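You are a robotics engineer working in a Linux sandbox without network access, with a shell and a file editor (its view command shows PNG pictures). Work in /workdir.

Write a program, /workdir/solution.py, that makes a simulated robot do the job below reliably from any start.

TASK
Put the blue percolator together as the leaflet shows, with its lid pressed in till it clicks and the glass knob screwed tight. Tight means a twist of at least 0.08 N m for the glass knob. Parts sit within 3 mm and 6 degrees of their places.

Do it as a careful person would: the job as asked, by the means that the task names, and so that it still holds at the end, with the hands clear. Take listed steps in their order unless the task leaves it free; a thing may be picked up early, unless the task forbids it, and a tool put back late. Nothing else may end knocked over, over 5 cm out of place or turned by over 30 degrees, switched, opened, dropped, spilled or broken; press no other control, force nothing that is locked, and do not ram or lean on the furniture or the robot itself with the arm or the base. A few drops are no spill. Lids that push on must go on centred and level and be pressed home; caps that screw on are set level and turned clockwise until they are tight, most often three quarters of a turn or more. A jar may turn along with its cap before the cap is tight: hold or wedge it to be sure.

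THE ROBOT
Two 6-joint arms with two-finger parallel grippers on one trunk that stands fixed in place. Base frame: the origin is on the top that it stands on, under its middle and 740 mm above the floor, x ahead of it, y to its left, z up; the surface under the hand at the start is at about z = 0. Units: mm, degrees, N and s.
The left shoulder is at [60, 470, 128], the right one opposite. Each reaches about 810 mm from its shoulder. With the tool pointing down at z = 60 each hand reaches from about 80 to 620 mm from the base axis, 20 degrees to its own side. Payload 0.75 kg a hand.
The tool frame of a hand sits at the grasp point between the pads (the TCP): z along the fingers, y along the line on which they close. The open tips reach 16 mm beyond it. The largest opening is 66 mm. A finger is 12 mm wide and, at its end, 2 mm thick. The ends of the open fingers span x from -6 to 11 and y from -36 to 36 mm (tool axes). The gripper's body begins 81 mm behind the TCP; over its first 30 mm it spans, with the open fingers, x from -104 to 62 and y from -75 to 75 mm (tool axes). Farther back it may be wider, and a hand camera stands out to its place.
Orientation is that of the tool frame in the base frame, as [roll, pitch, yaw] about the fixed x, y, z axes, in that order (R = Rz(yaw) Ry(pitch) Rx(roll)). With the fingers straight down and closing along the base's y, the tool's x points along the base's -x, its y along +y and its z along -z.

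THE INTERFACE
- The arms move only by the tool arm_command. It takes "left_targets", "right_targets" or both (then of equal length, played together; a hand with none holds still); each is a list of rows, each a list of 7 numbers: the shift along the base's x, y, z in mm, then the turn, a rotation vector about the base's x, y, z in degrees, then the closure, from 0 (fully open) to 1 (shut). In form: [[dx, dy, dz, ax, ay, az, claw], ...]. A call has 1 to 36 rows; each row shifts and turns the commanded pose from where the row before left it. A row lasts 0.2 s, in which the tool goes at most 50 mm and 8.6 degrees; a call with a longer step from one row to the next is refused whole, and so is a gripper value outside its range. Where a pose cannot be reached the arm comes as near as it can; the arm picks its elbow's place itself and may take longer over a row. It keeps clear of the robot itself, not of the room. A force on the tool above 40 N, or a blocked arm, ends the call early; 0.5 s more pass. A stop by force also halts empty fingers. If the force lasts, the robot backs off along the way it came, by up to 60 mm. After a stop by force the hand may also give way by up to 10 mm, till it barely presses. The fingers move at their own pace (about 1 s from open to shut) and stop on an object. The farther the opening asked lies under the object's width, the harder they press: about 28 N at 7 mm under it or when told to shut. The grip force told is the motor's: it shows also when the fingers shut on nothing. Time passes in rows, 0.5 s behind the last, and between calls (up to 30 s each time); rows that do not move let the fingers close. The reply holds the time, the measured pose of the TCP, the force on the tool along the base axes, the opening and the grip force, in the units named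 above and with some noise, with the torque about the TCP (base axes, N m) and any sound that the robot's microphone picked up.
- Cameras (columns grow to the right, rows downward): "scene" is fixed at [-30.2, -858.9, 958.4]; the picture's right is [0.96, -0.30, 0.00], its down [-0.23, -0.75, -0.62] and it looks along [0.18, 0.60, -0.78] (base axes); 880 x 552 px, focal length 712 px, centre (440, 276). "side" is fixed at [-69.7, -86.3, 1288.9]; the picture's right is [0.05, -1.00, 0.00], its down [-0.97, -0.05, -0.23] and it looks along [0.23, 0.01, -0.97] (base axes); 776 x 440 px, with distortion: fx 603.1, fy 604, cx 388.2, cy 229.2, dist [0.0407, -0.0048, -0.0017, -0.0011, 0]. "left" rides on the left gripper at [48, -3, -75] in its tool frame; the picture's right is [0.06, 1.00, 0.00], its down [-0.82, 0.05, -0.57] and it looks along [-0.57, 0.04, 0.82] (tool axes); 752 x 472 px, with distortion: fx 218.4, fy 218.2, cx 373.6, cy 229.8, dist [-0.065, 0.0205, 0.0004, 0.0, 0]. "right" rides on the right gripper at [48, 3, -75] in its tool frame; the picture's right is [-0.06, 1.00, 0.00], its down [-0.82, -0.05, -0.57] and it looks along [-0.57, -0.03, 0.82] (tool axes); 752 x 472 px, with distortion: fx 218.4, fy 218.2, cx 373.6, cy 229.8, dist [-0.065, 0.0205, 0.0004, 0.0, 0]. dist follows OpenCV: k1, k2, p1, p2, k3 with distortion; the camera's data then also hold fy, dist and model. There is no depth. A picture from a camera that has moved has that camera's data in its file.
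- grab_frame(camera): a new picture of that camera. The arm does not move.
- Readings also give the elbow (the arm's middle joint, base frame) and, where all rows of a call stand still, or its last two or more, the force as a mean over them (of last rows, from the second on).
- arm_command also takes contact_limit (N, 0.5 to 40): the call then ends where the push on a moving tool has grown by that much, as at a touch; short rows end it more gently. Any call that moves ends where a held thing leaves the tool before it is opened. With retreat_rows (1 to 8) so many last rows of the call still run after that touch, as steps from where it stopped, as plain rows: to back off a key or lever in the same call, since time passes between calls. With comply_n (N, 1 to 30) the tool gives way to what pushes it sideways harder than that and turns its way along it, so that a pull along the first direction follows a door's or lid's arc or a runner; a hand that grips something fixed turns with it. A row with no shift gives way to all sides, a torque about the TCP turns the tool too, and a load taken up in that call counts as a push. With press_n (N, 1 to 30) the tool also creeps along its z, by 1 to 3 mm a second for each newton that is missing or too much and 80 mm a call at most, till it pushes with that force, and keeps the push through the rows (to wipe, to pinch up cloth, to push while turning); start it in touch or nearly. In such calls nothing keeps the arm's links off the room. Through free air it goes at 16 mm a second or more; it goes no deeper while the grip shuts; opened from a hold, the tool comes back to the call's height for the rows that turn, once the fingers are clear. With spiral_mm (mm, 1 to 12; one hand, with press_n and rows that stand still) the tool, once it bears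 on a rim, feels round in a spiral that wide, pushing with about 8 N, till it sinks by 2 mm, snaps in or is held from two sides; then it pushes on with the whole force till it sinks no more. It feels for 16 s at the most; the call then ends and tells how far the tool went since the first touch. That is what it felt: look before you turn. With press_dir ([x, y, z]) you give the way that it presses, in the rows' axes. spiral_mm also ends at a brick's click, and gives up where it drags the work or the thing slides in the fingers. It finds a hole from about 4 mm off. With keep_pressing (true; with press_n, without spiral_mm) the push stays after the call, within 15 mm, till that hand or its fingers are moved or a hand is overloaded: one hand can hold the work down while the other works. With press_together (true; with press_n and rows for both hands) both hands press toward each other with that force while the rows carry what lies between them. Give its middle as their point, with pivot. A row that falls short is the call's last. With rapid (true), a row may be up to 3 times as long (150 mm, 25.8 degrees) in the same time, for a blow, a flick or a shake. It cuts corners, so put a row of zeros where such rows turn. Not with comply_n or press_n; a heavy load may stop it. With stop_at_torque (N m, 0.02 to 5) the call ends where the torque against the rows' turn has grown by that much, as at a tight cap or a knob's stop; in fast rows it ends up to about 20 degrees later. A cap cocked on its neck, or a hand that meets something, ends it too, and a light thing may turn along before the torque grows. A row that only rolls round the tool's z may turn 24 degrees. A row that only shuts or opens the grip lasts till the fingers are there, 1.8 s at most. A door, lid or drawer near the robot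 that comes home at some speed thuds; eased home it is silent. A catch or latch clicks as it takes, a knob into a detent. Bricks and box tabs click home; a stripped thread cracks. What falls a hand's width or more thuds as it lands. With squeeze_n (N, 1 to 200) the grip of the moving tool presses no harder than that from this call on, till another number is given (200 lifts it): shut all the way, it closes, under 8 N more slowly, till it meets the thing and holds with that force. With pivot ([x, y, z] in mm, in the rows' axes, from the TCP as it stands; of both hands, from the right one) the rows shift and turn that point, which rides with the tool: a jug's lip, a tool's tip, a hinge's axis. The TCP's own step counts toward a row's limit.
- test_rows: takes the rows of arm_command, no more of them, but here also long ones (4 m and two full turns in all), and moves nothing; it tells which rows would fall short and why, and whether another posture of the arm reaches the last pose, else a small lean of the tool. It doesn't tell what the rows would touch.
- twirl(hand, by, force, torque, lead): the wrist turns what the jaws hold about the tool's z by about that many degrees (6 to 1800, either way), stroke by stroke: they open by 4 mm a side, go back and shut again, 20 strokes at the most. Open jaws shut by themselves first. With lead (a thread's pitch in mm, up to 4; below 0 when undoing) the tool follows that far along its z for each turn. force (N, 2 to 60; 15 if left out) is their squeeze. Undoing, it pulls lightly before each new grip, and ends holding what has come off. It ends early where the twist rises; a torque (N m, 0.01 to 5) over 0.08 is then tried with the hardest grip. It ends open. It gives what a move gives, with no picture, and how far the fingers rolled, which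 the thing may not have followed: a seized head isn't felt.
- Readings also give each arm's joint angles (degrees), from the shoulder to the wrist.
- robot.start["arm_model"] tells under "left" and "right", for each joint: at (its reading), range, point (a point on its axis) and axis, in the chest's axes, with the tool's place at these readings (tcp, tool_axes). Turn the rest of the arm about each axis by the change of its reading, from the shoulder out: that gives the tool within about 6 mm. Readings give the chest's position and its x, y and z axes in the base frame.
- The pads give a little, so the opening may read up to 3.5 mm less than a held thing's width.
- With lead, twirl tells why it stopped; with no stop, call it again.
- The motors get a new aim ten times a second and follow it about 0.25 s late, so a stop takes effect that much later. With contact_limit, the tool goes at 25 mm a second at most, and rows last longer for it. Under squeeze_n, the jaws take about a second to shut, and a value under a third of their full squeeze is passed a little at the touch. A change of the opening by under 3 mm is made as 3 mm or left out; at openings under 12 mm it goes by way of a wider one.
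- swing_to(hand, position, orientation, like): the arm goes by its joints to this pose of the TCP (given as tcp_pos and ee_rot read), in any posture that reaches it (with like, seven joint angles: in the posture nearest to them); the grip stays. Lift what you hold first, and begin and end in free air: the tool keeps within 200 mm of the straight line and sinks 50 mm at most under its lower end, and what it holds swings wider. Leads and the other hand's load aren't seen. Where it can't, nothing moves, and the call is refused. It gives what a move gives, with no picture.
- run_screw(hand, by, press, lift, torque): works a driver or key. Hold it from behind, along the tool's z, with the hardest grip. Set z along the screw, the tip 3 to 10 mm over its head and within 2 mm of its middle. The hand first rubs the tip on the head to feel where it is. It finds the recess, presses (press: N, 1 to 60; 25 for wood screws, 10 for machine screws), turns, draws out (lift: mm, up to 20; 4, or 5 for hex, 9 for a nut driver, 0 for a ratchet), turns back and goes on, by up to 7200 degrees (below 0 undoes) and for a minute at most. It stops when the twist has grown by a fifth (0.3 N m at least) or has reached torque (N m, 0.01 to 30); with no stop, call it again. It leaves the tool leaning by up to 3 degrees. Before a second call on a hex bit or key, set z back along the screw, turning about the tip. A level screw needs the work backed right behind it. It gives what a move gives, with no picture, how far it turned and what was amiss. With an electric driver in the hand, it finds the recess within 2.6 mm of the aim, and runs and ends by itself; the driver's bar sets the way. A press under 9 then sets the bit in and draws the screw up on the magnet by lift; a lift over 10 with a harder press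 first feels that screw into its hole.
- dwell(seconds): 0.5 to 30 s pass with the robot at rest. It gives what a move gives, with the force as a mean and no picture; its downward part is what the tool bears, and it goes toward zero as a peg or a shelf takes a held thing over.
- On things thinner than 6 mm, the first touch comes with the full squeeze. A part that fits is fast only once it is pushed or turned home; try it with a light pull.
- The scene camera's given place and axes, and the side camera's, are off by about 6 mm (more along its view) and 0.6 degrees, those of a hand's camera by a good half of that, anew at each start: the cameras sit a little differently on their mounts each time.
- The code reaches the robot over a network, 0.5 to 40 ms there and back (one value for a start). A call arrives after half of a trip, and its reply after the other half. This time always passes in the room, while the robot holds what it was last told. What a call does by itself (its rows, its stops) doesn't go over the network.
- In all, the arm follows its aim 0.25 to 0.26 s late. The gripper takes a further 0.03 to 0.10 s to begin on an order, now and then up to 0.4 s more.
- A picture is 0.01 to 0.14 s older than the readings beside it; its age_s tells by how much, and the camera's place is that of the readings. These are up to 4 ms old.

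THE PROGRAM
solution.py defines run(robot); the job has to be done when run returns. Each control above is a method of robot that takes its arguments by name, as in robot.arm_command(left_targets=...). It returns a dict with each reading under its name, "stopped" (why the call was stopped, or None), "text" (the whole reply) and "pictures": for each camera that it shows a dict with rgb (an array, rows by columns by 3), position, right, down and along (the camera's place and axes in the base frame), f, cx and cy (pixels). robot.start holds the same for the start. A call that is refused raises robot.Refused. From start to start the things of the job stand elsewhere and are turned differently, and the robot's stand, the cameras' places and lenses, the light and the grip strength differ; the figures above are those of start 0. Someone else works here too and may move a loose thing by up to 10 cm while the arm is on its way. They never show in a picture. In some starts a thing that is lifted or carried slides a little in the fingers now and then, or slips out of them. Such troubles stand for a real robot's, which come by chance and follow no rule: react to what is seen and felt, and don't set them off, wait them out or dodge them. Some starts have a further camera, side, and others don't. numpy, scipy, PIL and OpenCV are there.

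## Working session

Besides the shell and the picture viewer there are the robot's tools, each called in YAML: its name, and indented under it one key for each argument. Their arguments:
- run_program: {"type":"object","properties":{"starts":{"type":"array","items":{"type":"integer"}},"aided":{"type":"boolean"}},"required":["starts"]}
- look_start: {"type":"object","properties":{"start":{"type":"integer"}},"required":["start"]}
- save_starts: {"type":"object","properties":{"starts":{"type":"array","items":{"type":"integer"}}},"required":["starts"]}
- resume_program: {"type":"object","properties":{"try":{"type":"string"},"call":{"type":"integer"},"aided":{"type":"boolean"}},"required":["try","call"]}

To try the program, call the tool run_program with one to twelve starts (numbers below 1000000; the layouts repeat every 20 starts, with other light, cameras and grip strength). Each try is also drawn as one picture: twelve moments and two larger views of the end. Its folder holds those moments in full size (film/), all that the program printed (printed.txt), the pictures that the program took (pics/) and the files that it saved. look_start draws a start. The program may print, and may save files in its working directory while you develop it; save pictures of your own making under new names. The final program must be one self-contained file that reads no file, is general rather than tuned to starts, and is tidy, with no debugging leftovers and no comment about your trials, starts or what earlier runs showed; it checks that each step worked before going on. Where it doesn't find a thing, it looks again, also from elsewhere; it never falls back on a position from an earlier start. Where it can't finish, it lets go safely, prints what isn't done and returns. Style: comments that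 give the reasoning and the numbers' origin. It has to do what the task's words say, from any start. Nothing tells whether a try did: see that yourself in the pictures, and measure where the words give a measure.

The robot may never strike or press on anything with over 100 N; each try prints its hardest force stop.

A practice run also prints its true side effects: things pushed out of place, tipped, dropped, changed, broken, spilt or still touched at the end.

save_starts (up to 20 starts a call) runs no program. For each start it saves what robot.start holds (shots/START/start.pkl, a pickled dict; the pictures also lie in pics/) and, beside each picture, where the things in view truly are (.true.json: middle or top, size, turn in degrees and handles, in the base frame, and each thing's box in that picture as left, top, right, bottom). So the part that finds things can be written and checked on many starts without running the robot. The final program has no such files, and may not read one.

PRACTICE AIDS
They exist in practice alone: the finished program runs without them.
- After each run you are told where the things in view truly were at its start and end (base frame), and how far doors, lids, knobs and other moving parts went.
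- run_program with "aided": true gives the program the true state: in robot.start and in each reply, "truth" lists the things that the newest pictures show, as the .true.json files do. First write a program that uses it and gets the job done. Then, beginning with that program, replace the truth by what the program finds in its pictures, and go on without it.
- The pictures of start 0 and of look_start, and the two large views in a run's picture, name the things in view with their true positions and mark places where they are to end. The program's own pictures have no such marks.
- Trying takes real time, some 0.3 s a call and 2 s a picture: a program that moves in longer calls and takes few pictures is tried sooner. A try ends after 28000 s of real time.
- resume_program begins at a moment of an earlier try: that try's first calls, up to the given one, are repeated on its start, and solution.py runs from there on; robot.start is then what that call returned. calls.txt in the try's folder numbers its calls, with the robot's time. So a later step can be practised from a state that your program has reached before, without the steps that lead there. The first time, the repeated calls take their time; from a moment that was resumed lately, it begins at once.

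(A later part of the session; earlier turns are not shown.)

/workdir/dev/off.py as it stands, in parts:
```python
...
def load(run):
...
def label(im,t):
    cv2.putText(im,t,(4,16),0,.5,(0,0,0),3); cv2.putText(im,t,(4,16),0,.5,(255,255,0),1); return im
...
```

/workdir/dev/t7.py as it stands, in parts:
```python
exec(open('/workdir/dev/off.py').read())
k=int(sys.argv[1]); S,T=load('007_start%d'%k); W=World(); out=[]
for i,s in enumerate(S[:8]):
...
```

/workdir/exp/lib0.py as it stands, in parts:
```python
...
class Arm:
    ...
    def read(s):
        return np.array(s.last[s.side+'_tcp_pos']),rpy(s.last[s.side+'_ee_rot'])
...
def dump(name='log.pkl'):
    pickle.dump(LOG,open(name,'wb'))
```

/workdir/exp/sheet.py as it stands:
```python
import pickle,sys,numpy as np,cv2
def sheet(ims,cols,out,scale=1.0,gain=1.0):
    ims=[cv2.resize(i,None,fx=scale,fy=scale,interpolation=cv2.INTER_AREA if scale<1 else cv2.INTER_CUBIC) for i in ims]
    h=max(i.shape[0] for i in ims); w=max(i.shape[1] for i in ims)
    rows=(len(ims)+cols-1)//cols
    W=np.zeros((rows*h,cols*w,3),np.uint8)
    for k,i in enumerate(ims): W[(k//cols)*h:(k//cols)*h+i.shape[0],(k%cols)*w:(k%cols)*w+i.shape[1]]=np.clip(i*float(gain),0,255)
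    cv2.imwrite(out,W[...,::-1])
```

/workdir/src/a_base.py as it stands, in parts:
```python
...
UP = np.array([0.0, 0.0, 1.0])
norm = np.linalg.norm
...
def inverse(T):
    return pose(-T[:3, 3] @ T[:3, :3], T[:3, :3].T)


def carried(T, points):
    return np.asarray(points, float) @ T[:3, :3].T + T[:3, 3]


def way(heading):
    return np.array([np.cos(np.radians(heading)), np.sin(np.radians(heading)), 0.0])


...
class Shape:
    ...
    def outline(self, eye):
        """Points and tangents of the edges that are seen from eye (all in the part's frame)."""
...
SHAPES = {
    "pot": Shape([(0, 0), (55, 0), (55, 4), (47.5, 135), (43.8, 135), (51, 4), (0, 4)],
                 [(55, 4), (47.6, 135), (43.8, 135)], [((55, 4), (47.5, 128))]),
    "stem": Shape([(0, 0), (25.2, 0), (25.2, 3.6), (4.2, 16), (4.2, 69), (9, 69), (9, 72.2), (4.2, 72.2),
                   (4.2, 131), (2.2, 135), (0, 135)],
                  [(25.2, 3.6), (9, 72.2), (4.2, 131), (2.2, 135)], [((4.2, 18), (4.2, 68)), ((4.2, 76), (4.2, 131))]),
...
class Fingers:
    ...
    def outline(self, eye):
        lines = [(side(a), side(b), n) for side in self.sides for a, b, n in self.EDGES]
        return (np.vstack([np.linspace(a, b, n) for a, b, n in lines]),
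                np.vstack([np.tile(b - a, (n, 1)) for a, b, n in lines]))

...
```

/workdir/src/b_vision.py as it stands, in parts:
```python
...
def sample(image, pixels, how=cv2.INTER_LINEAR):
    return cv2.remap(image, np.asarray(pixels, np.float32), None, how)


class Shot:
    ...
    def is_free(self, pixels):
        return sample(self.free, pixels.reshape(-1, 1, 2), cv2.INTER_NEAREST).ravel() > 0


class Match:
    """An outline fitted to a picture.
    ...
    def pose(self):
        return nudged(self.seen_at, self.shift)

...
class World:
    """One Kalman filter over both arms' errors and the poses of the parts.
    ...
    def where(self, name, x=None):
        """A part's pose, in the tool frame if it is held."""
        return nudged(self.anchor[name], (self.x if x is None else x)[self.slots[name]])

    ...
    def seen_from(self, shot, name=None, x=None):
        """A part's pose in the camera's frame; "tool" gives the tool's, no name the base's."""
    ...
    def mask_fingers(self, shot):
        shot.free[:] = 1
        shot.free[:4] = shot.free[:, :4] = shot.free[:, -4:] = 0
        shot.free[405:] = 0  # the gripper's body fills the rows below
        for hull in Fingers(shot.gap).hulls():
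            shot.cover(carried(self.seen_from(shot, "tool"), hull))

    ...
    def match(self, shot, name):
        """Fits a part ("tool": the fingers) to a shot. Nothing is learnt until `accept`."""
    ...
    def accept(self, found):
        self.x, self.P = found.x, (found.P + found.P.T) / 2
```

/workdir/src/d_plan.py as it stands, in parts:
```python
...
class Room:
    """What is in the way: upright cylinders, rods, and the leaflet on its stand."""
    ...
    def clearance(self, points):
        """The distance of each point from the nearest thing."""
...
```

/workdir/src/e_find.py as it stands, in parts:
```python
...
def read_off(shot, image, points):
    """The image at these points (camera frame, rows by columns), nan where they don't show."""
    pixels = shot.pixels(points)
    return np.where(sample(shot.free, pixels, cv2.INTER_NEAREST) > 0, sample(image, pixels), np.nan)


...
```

View /workdir/tmp/a.png

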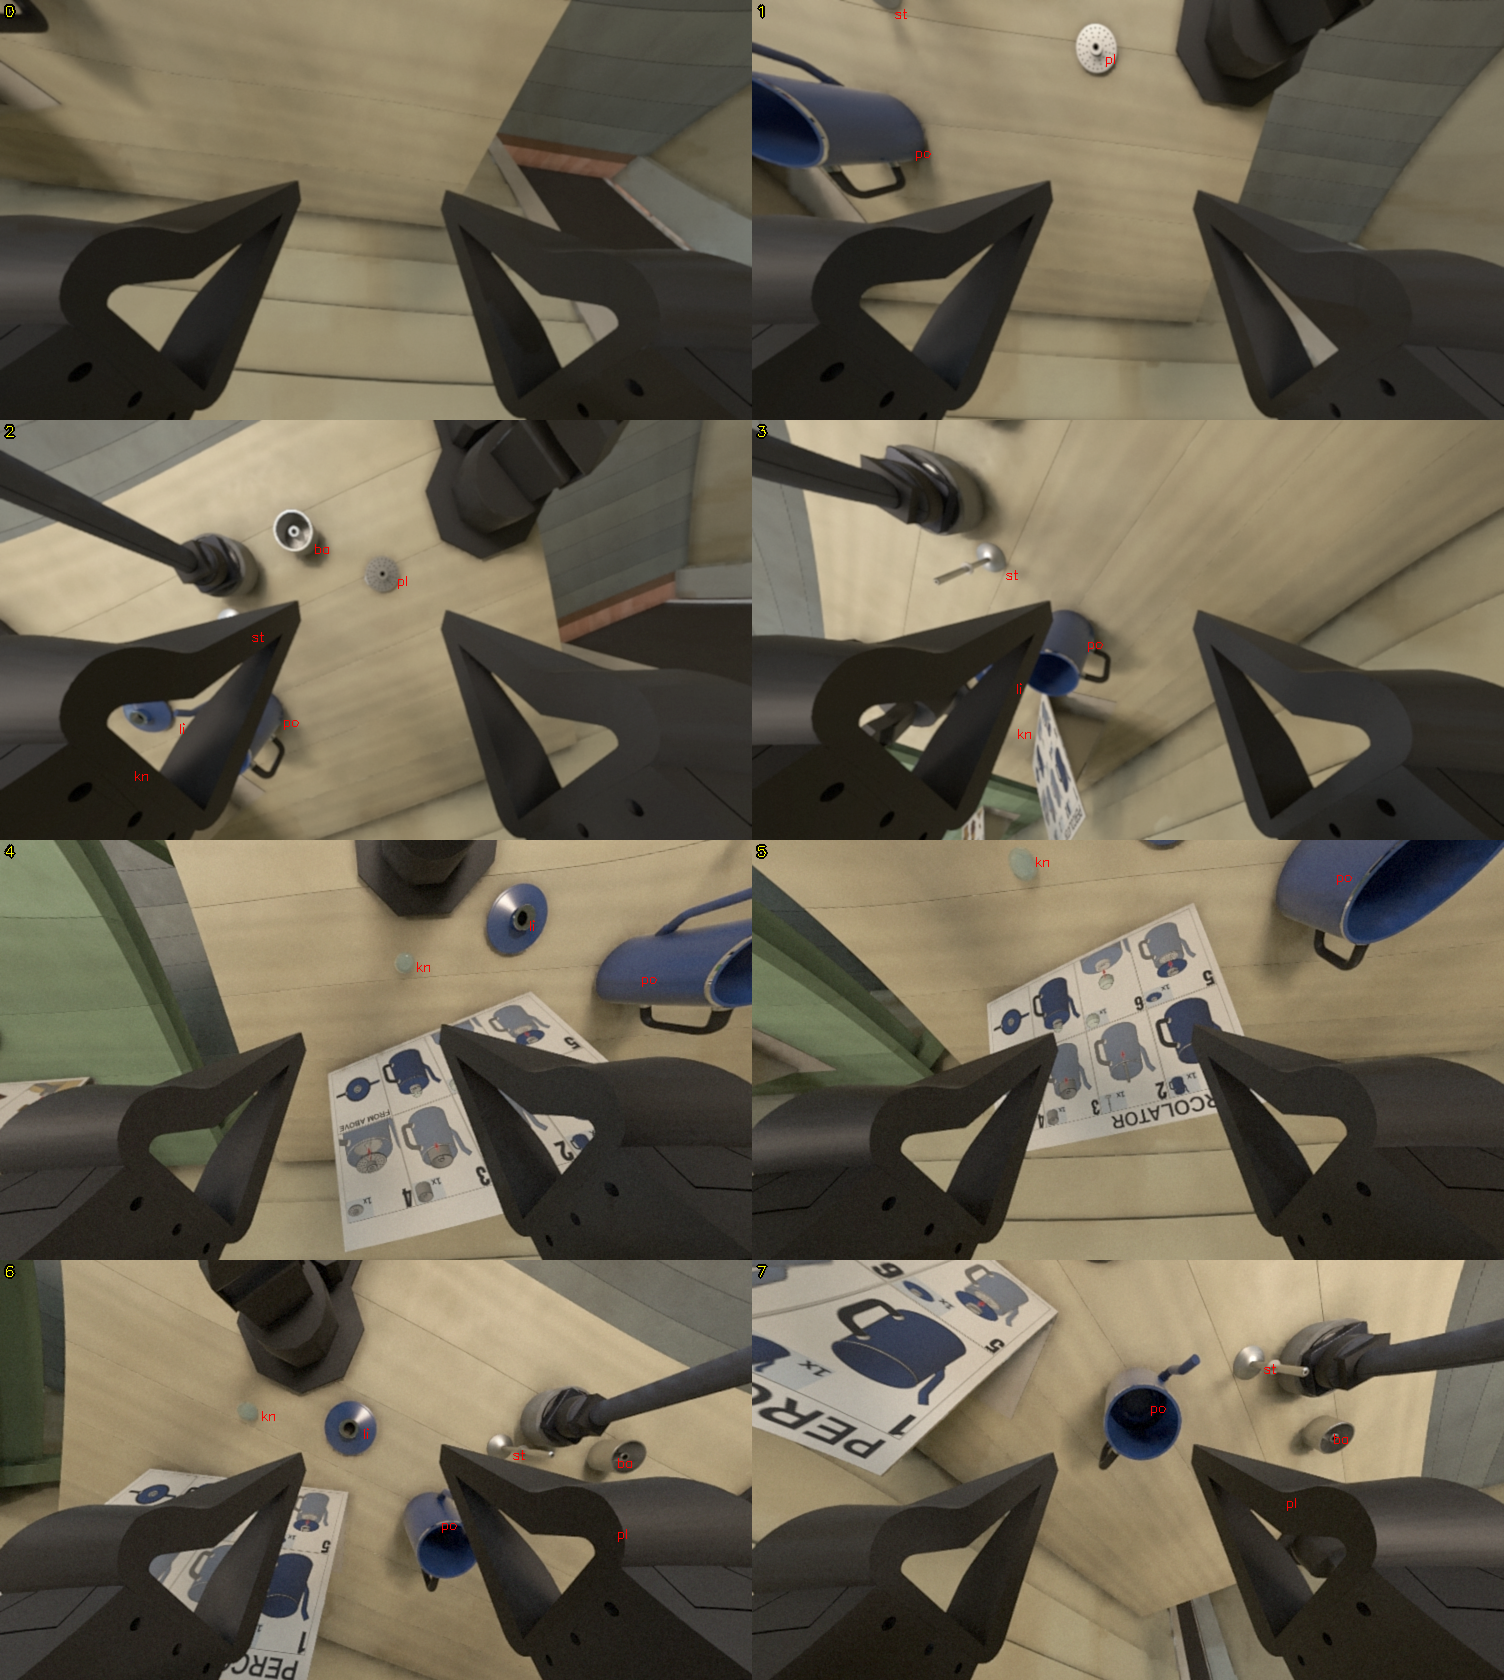

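```bash
cd /workdir && cat > dev/t8.py <<'E'
exec(open('/workdir/dev/off.py').read())
out=[]
for a in sys.argv[1:]:
    k,i=map(int,a.split(':')); S,T=load('007_start%d'%k); W=World(); s=S[i]; W.mask_fingers(s)
    L=np.log(cv2.GaussianBlur(s.rgb.astype(np.float32),(0,0),1.)+6)
    g=np.stack(np.broadcast_arrays(np.arange(0,500,10.),np.arange(-650,480,10.)[:,None],0.),-1)
    c=[L[...,2]-L[...,0],L[...,1]-L[...,0]]
    c=[x-np.nanmedian(read_off(s,x,carried(W.seen_from(s),g))) for x in c]
    out+=[label(s.rgb[:260].copy(),a)]+[np.repeat(np.clip(128+x[:260]*f,0,255).astype(np.uint8)[...,None],3,2) for x,f in zip(c,(500,1200))]
sheet(out,3,'tmp/a.png',scale=.8)
E
python3 dev/t8.py 0:6 0:7 1:2 2:4 3:2 4:6 5:1 7:5
```

```text
(no output)
```

View /workdir/tmp/a.png

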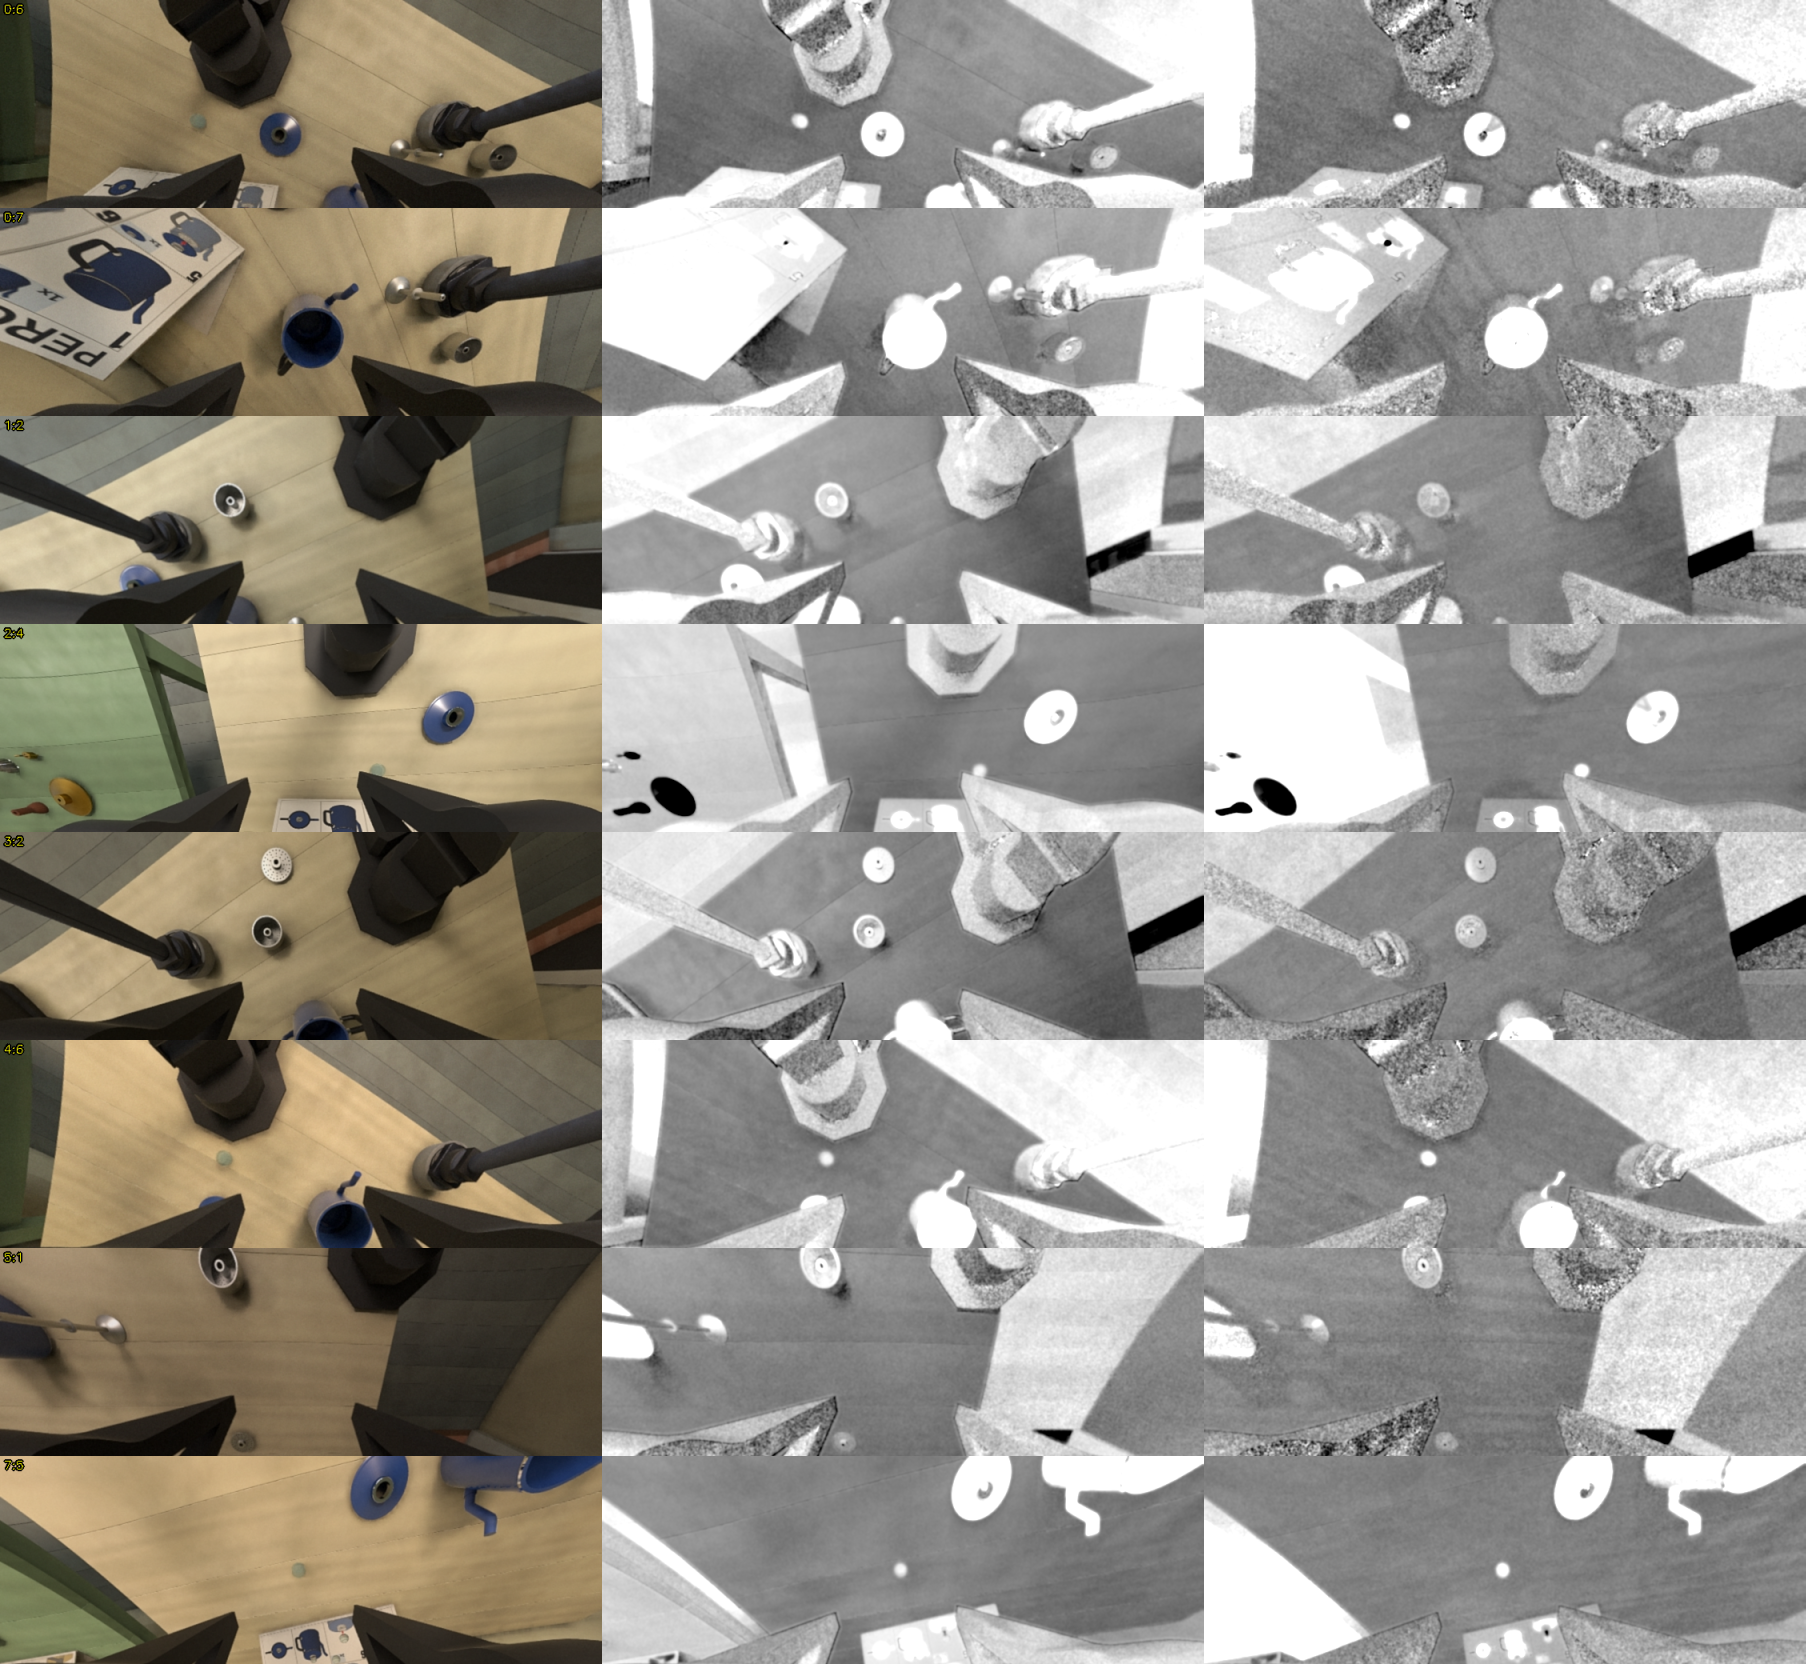

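```bash
cd /workdir && cat > src/e_find.py <<'E'
# ---------------------------------------------------------------- finding the things

# Seen from above, each part is a disc that is less yellow than the wooden top: its radius and height.
DISCS = {"pot": (44, 135), "stem": (21, 6), "basket": (27, 44), "plate": (27, 8), "lid": (44, 11),
         "knob": (12, 15)}


def plane(xs, ys, z):
    return np.stack(np.broadcast_arrays(xs, ys[:, None], z), -1)


def read_off(shot, image, points):
    """The image at these points (camera frame, rows by columns), nan where they don't show."""
    pixels = shot.pixels(points)
    return np.where(sample(shot.free, pixels, cv2.INTER_NEAREST) > 0, sample(image, pixels), np.nan)


def tints(world, shot):
    """How much bluer than the wood each pixel is, and how much greener than a grey of that blueness.

    Both are logarithms of ratios to red, which shading leaves as they are.
    """
    logs = np.log(cv2.GaussianBlur(shot.rgb.astype(np.float32), (0, 0), 1.0) + 6)
    blue, green = logs[..., 2] - logs[..., 0], logs[..., 1] - logs[..., 0]
    top = carried(world.seen_from(shot), plane(np.arange(-100, 500, 10.0), np.arange(-650, 480, 10.0), 0.0))
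    # Things may cover half of the top in a picture, but all are bluer than the wood.
    blue, green = (t - np.nanpercentile(read_off(shot, t, top), 35) for t in (blue, green))
    return blue, green - 0.38 * blue


def blobs(world, shot, blue, name):
    """The likeliest places of a part, going by the colour of its disc against the wood round it."""
    radius, height = DISCS[name]
    T, cell = world.seen_from(shot), radius / 6
    eye = inverse(T)[:3, 3]
    if eye[2] < height + 30:
        return []
    # Out to 60 degrees from straight down; beyond that the discs are too flat to tell.
    span = np.arange(-1.7, 1.7, cell / (eye[2] - height)) * (eye[2] - height)
    grid = plane(eye[0] + span, eye[1] + span, height)
    enamel = name in ("pot", "lid")
    values = read_off(shot, blue if enamel else np.minimum(blue, 0.25), carried(T, grid))
    seen = np.isfinite(values).astype(np.float32)
    values = np.nan_to_num(values).astype(np.float32)

    def mean(size):
        share = cv2.blur(seen, (size, size))
        return np.where(share > 0.6, cv2.blur(values, (size, size)) / np.maximum(share, 0.1), np.nan)
    patch = mean(3)
    ring = np.sort([np.roll(patch, np.round(10 * way(a)[:2]).astype(int), (0, 1))
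                    for a in range(0, 360, 30)], axis=0)
    # The fifth bluest of 12 patches: the part's own body may cover a few, a larger thing covers more.
    around = np.take_along_axis(ring, np.maximum(np.isfinite(ring).sum(0) * 2 // 3 - 1, 0)[None], 0)[0]
    score = np.nan_to_num(mean(9) - around)
    peaks = (score == cv2.dilate(score, np.ones((11, 11)))) & (score > (0.3 if enamel else 0.04))
    peaks &= enamel | (around < 0.13)
    places, score = grid[peaks] * [1, 1, 0], score[peaks]
    free = Room(world, but=SHAPES).clearance(places + 3 * UP) > 0
    return places[free][np.argsort(-score[free])[:8]]


def sightings(world, shot, names):
    (blue, green), T, found = tints(world, shot), world.seen_from(shot), []
    axes = np.kron(np.eye(2), T[:3, :3])
    spread = axes @ np.diag([4.0, 4.0, 6.0, 2.5, 2.5, 0.01]) ** 2 @ axes.T
    for name in names:
        for place in blobs(world, shot, blue, name):
            fit = Match(shot, SHAPES[name], T @ pose(place), np.zeros(6), spread,
                        lambda points, pixels: shot.is_free(pixels))
            if fit.count:
                found.append((fit, name, (inverse(T) @ fit.pose)[:3, 3] * [1, 1, 0]))
    return found
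E
cat > dev/t6.py <<'E'
exec(open('/workdir/dev/off.py').read())
import warnings; warnings.simplefilter('ignore')
rows=[]
for k in map(int,sys.argv[1:]):
    S,T=load('007_start%d'%k); W=World(); t0=time.time()
    for i,s in enumerate(S[:8]):
        m=W.match(s,'tool')
        if m.share>.6 and i%4==0: W.accept(m)
        W.mask_fingers(s); blue,green=tints(W,s)
        F=sightings(W,s,SHAPES)
        for fit,n,p in F:
            d={o:norm(p[:2]-T[o]['centre'][:2]) for o in SHAPES if o in T}; o=min(d,key=d.get)
            Tc=fit.pose; r,z=DISCS[n]
            pts=np.array([[(*(q*r*way(a)[:2]),z) for a in range(0,360,30)] for q in(.55,.8)]); b,g=[np.nanmedian(read_off(s,t,carried(Tc,pts))) for t in (blue,green)]
            rows.append((k,i,n,o if d[o]<45 else '-',fit.share,fit.count,fit.count/len(fit.shape.outline(inverse(Tc)[:3,3])[0]),fit.surprise,b,g,norm(Tc[:3,3]),d[o],p))
    print(k,'%.1fs'%(time.time()-t0),{n:' '.join('%.2f'%r[4] for r in rows if r[0]==k and r[2]==n==r[3]) for n in SHAPES})
pickle.dump(rows,open('tmp/rows%s.pkl'%sys.argv[1],'wb'))
E
python3 dev/t6.py 0 1 2 3 4 & python3 dev/t6.py 5 6 7 8 9; wait
```

```text
0 22.3s {'pot': '0.76 0.51 0.77 0.61 0.74', 'stem': '0.59 0.58 0.55', 'basket': '0.48 0.53 0.54', 'plate': '0.55 0.47', 'lid': '0.69 0.70', 'knob': '0.66 0.61 0.52'}
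1 21.1s {'pot': '0.67 0.47 0.62 0.38', 'stem': '0.58 0.61 0.55 0.46 0.48 0.59', 'basket': '0.49', 'plate': '0.59 0.51 0.56 0.49', 'lid': '0.60 0.26 0.64 0.82', 'knob': '0.66 0.51'}
2 20.9s {'pot': '0.79 0.55 0.73', 'stem': '0.66 0.59', 'basket': '0.70 0.52', 'plate': '0.60 0.54 0.61', 'lid': '0.67', 'knob': '0.74'}
3 23.9s {'pot': '0.78 0.82 0.78 0.94 0.60', 'stem': '0.76 0.62 0.61', 'basket': '0.57', 'plate': '0.69', 'lid': '0.49 0.77 0.80 0.75', 'knob': '0.74 0.75'}
4 18.3s {'pot': '0.52 0.29 0.69 0.88', 'stem': '0.77 0.71 0.65 0.60 0.67 0.62 0.62 0.64', 'basket': '0.35 0.41 0.53', 'plate': '0.42 0.49 0.37 0.52 0.42 0.42 0.58', 'lid': '0.56 0.78 0.81', 'knob': '0.69 0.80'}
5 20.3s {'pot': '0.44 0.81 0.78 0.85 0.85', 'stem': '0.66 0.69 0.64', 'basket': '0.65 0.46 0.72', 'plate': '0.52 0.52 0.42 0.46 0.50 0.46 0.52', 'lid': '0.79 0.82 0.90', 'knob': '0.56 0.70 0.61'}
6 24.3s {'pot': '0.63 0.47 0.56 0.61 0.82 0.70 0.77', 'stem': '0.65 0.58 0.69', 'basket': '0.57 0.46 0.56 0.37 0.52', 'plate': '0.66', 'lid': '0.60 0.82 0.80 0.89', 'knob': '0.84 0.79 0.94 0.78'}
7 21.3s {'pot': '0.73 0.51 0.61 0.52 0.51 0.85', 'stem': '0.62 0.56 0.52 0.49 0.52', 'basket': '0.34 0.54 0.55 0.66 0.58', 'plate': '0.70 0.64', 'lid': '0.31 0.27 0.80 0.82 0.82 0.75', 'knob': '0.73 0.83 0.62'}
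8 21.9s {'pot': '0.64 0.57 0.85 0.93', 'stem': '0.63 0.73 0.64 0.63 0.75 0.60', 'basket': '0.52 0.51 0.44', 'plate': '0.66 0.67 0.55', 'lid': '0.74 0.53 0.84 0.90 0.45 0.82', 'knob': '0.60 0.57 0.62'}
9 20.0s {'pot': '0.61 0.58 0.59 0.73 0.70 0.80', 'stem': '0.66 0.55 0.57 0.96', 'basket': '0.69 0.85 0.52', 'plate': '0.73 0.68 0.67', 'lid': '0.56 0.68 0.79', 'knob': '0.65 0.67 0.70'}
```

```bash
cd /workdir && python3 - <<'E'
import pickle,numpy as np
R=pickle.load(open('tmp/rows0.pkl','rb'))+pickle.load(open('tmp/rows5.pkl','rb'))
np.set_printoptions(precision=2,suppress=True,linewidth=200)
for n in ('pot','stem','basket','plate','lid','knob'):
    print('==',n)
    for o in ('pot','stem','basket','plate','lid','knob','-'):
        A=np.array([r[4:12] for r in R if r[2]==n and r[3]==o and r[6]>.6],float)
        if len(A): print('  on %-6s n=%3d'%(o,len(A)),'share',np.percentile(A[:,0],[0,10,50,90,100]),'blue',np.nanpercentile(A[:,4],[0,50,100]),'green',np.nanpercentile(A[:,5],[0,50,100]),'err',np.percentile(A[:,7],[50,100]) if o==n else '')
E
```

```text
== pot
  on pot    n= 34 share [0.51 0.59 0.74 0.85 0.94] blue [0.92 1.35 1.5 ] green [-0.09 -0.02  0.02] err [11.15 42.55]
  on lid    n=  8 share [0.18 0.18 0.22 0.27 0.29] blue [0.33 0.69 0.91] green [-0.07 -0.06 -0.03] err 
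  on -      n= 97 share [0.13 0.18 0.22 0.28 0.53] blue [-0.06  0.52  1.38] green [-0.09 -0.06  0.02] err 
== stem
  on pot    n= 16 share [0.16 0.21 0.27 0.29 0.31] blue [0.09 0.46 1.46] green [-0.1  -0.06 -0.  ] err 
  on stem   n= 35 share [0.46 0.55 0.61 0.66 0.76] blue [0.11 0.18 0.27] green [-0.03 -0.02 -0.  ] err [16.01 34.78]
  on basket n= 21 share [0.17 0.23 0.29 0.37 0.48] blue [0.03 0.18 0.24] green [-0.03 -0.02  0.  ] err 
  on plate  n= 25 share [0.19 0.21 0.26 0.32 0.34] blue [0.07 0.14 0.26] green [-0.04 -0.01  0.02] err 
  on lid    n= 23 share [0.12 0.14 0.21 0.27 0.3 ] blue [0.04 0.74 1.04] green [-0.08 -0.06 -0.01] err 
  on knob   n= 21 share [0.14 0.18 0.22 0.29 0.31] blue [0.03 0.11 0.17] green [0.01 0.03 0.05] err 
  on -      n=205 share [0.09 0.17 0.24 0.29 0.37] blue [-0.03  0.19  1.39] green [-0.09 -0.03  0.17] err 
== basket
  on pot    n= 21 share [0.14 0.16 0.19 0.23 0.25] blue [0.26 0.45 1.26] green [-0.09 -0.06 -0.02] err 
  on stem   n= 27 share [0.17 0.19 0.22 0.27 0.35] blue [0.03 0.1  0.23] green [-0.02 -0.01 -0.  ] err 
  on basket n= 25 share [0.35 0.42 0.52 0.66 0.7 ] blue [0.11 0.18 0.23] green [-0.03 -0.02  0.01] err [15.27 37.84]
  on plate  n= 23 share [0.27 0.3  0.37 0.45 0.45] blue [0.06 0.13 0.38] green [-0.04 -0.    0.01] err 
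  on lid    n= 42 share [0.13 0.19 0.24 0.28 0.35] blue [0.32 0.75 0.99] green [-0.09 -0.06 -0.02] err 
  on knob   n= 11 share [0.17 0.18 0.19 0.22 0.23] blue [-0.01  0.02  0.11] green [-0.    0.01  0.03] err 
  on -      n=427 share [0.07 0.13 0.18 0.24 0.41] blue [-0.25  0.21  1.49] green [-0.14 -0.01  0.2 ] err 
== plate
  on pot    n= 24 share [0.14 0.16 0.19 0.25 0.27] blue [0.08 0.54 1.46] green [-0.09 -0.07  0.01] err 
  on stem   n= 33 share [0.17 0.2  0.25 0.33 0.41] blue [0.03 0.11 0.21] green [-0.02 -0.01 -0.  ] err 
  on basket n= 27 share [0.19 0.36 0.45 0.51 0.57] blue [0.07 0.18 1.27] green [-0.03 -0.02  0.  ] err 
  on plate  n= 32 share [0.37 0.42 0.53 0.67 0.73] blue [0.05 0.13 0.39] green [-0.04 -0.    0.02] err [16.91 38.91]
  on lid    n= 44 share [0.15 0.16 0.23 0.28 0.32] blue [0.08 0.75 1.01] green [-0.09 -0.06 -0.01] err 
  on knob   n= 16 share [0.19 0.21 0.24 0.27 0.29] blue [-0.01  0.04  0.09] green [0.   0.02 0.04] err 
  on -      n=362 share [0.09 0.13 0.19 0.26 0.48] blue [-1.06  0.2   1.42] green [-0.14 -0.02  0.22] err 
== lid
  on pot    n= 32 share [0.15 0.19 0.24 0.29 0.32] blue [0.41 0.65 1.11] green [-0.1  -0.08  0.01] err 
  on stem   n=  1 share [0.34 0.34 0.34 0.34 0.34] blue [1.45 1.45 1.45] green [-0.06 -0.06 -0.06] err 
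  on lid    n= 29 share [0.26 0.45 0.75 0.82 0.9 ] blue [0.51 0.84 1.49] green [-0.11 -0.06 -0.05] err [15.27 44.24]
  on knob   n=  1 share [0.32 0.32 0.32 0.32 0.32] blue [1.3 1.3 1.3] green [-0.03 -0.03 -0.03] err 
  on -      n=136 share [0.13 0.18 0.24 0.31 0.75] blue [0.01 0.72 1.57] green [-0.12 -0.07  0.04] err 
== knob
  on pot    n=  4 share [0.26 0.28 0.34 0.35 0.35] blue [0.34 0.41 0.48] green [-0.06 -0.05 -0.05] err 
  on stem   n= 57 share [0.17 0.27 0.36 0.49 0.55] blue [-0.02  0.22  0.33] green [-0.04 -0.03  0.  ] err 
  on basket n= 12 share [0.32 0.34 0.4  0.55 0.58] blue [-0.06  0.19  1.41] green [-0.03 -0.01  0.02] err 
  on plate  n= 14 share [0.3  0.3  0.35 0.47 0.55] blue [0.1  0.15 0.36] green [-0.04 -0.01 -0.  ] err 
  on lid    n= 22 share [0.25 0.29 0.42 0.63 0.75] blue [0.04 0.62 1.  ] green [-0.1  -0.03  0.04] err 
  on knob   n= 26 share [0.51 0.56 0.68 0.82 0.94] blue [0.16 0.24 0.31] green [0.05 0.06 0.08] err [13.62 41.26]
  on -      n=325 share [0.17 0.24 0.32 0.43 0.67] blue [-0.55  0.15  1.47] green [-0.19 -0.02  0.17] err 
```

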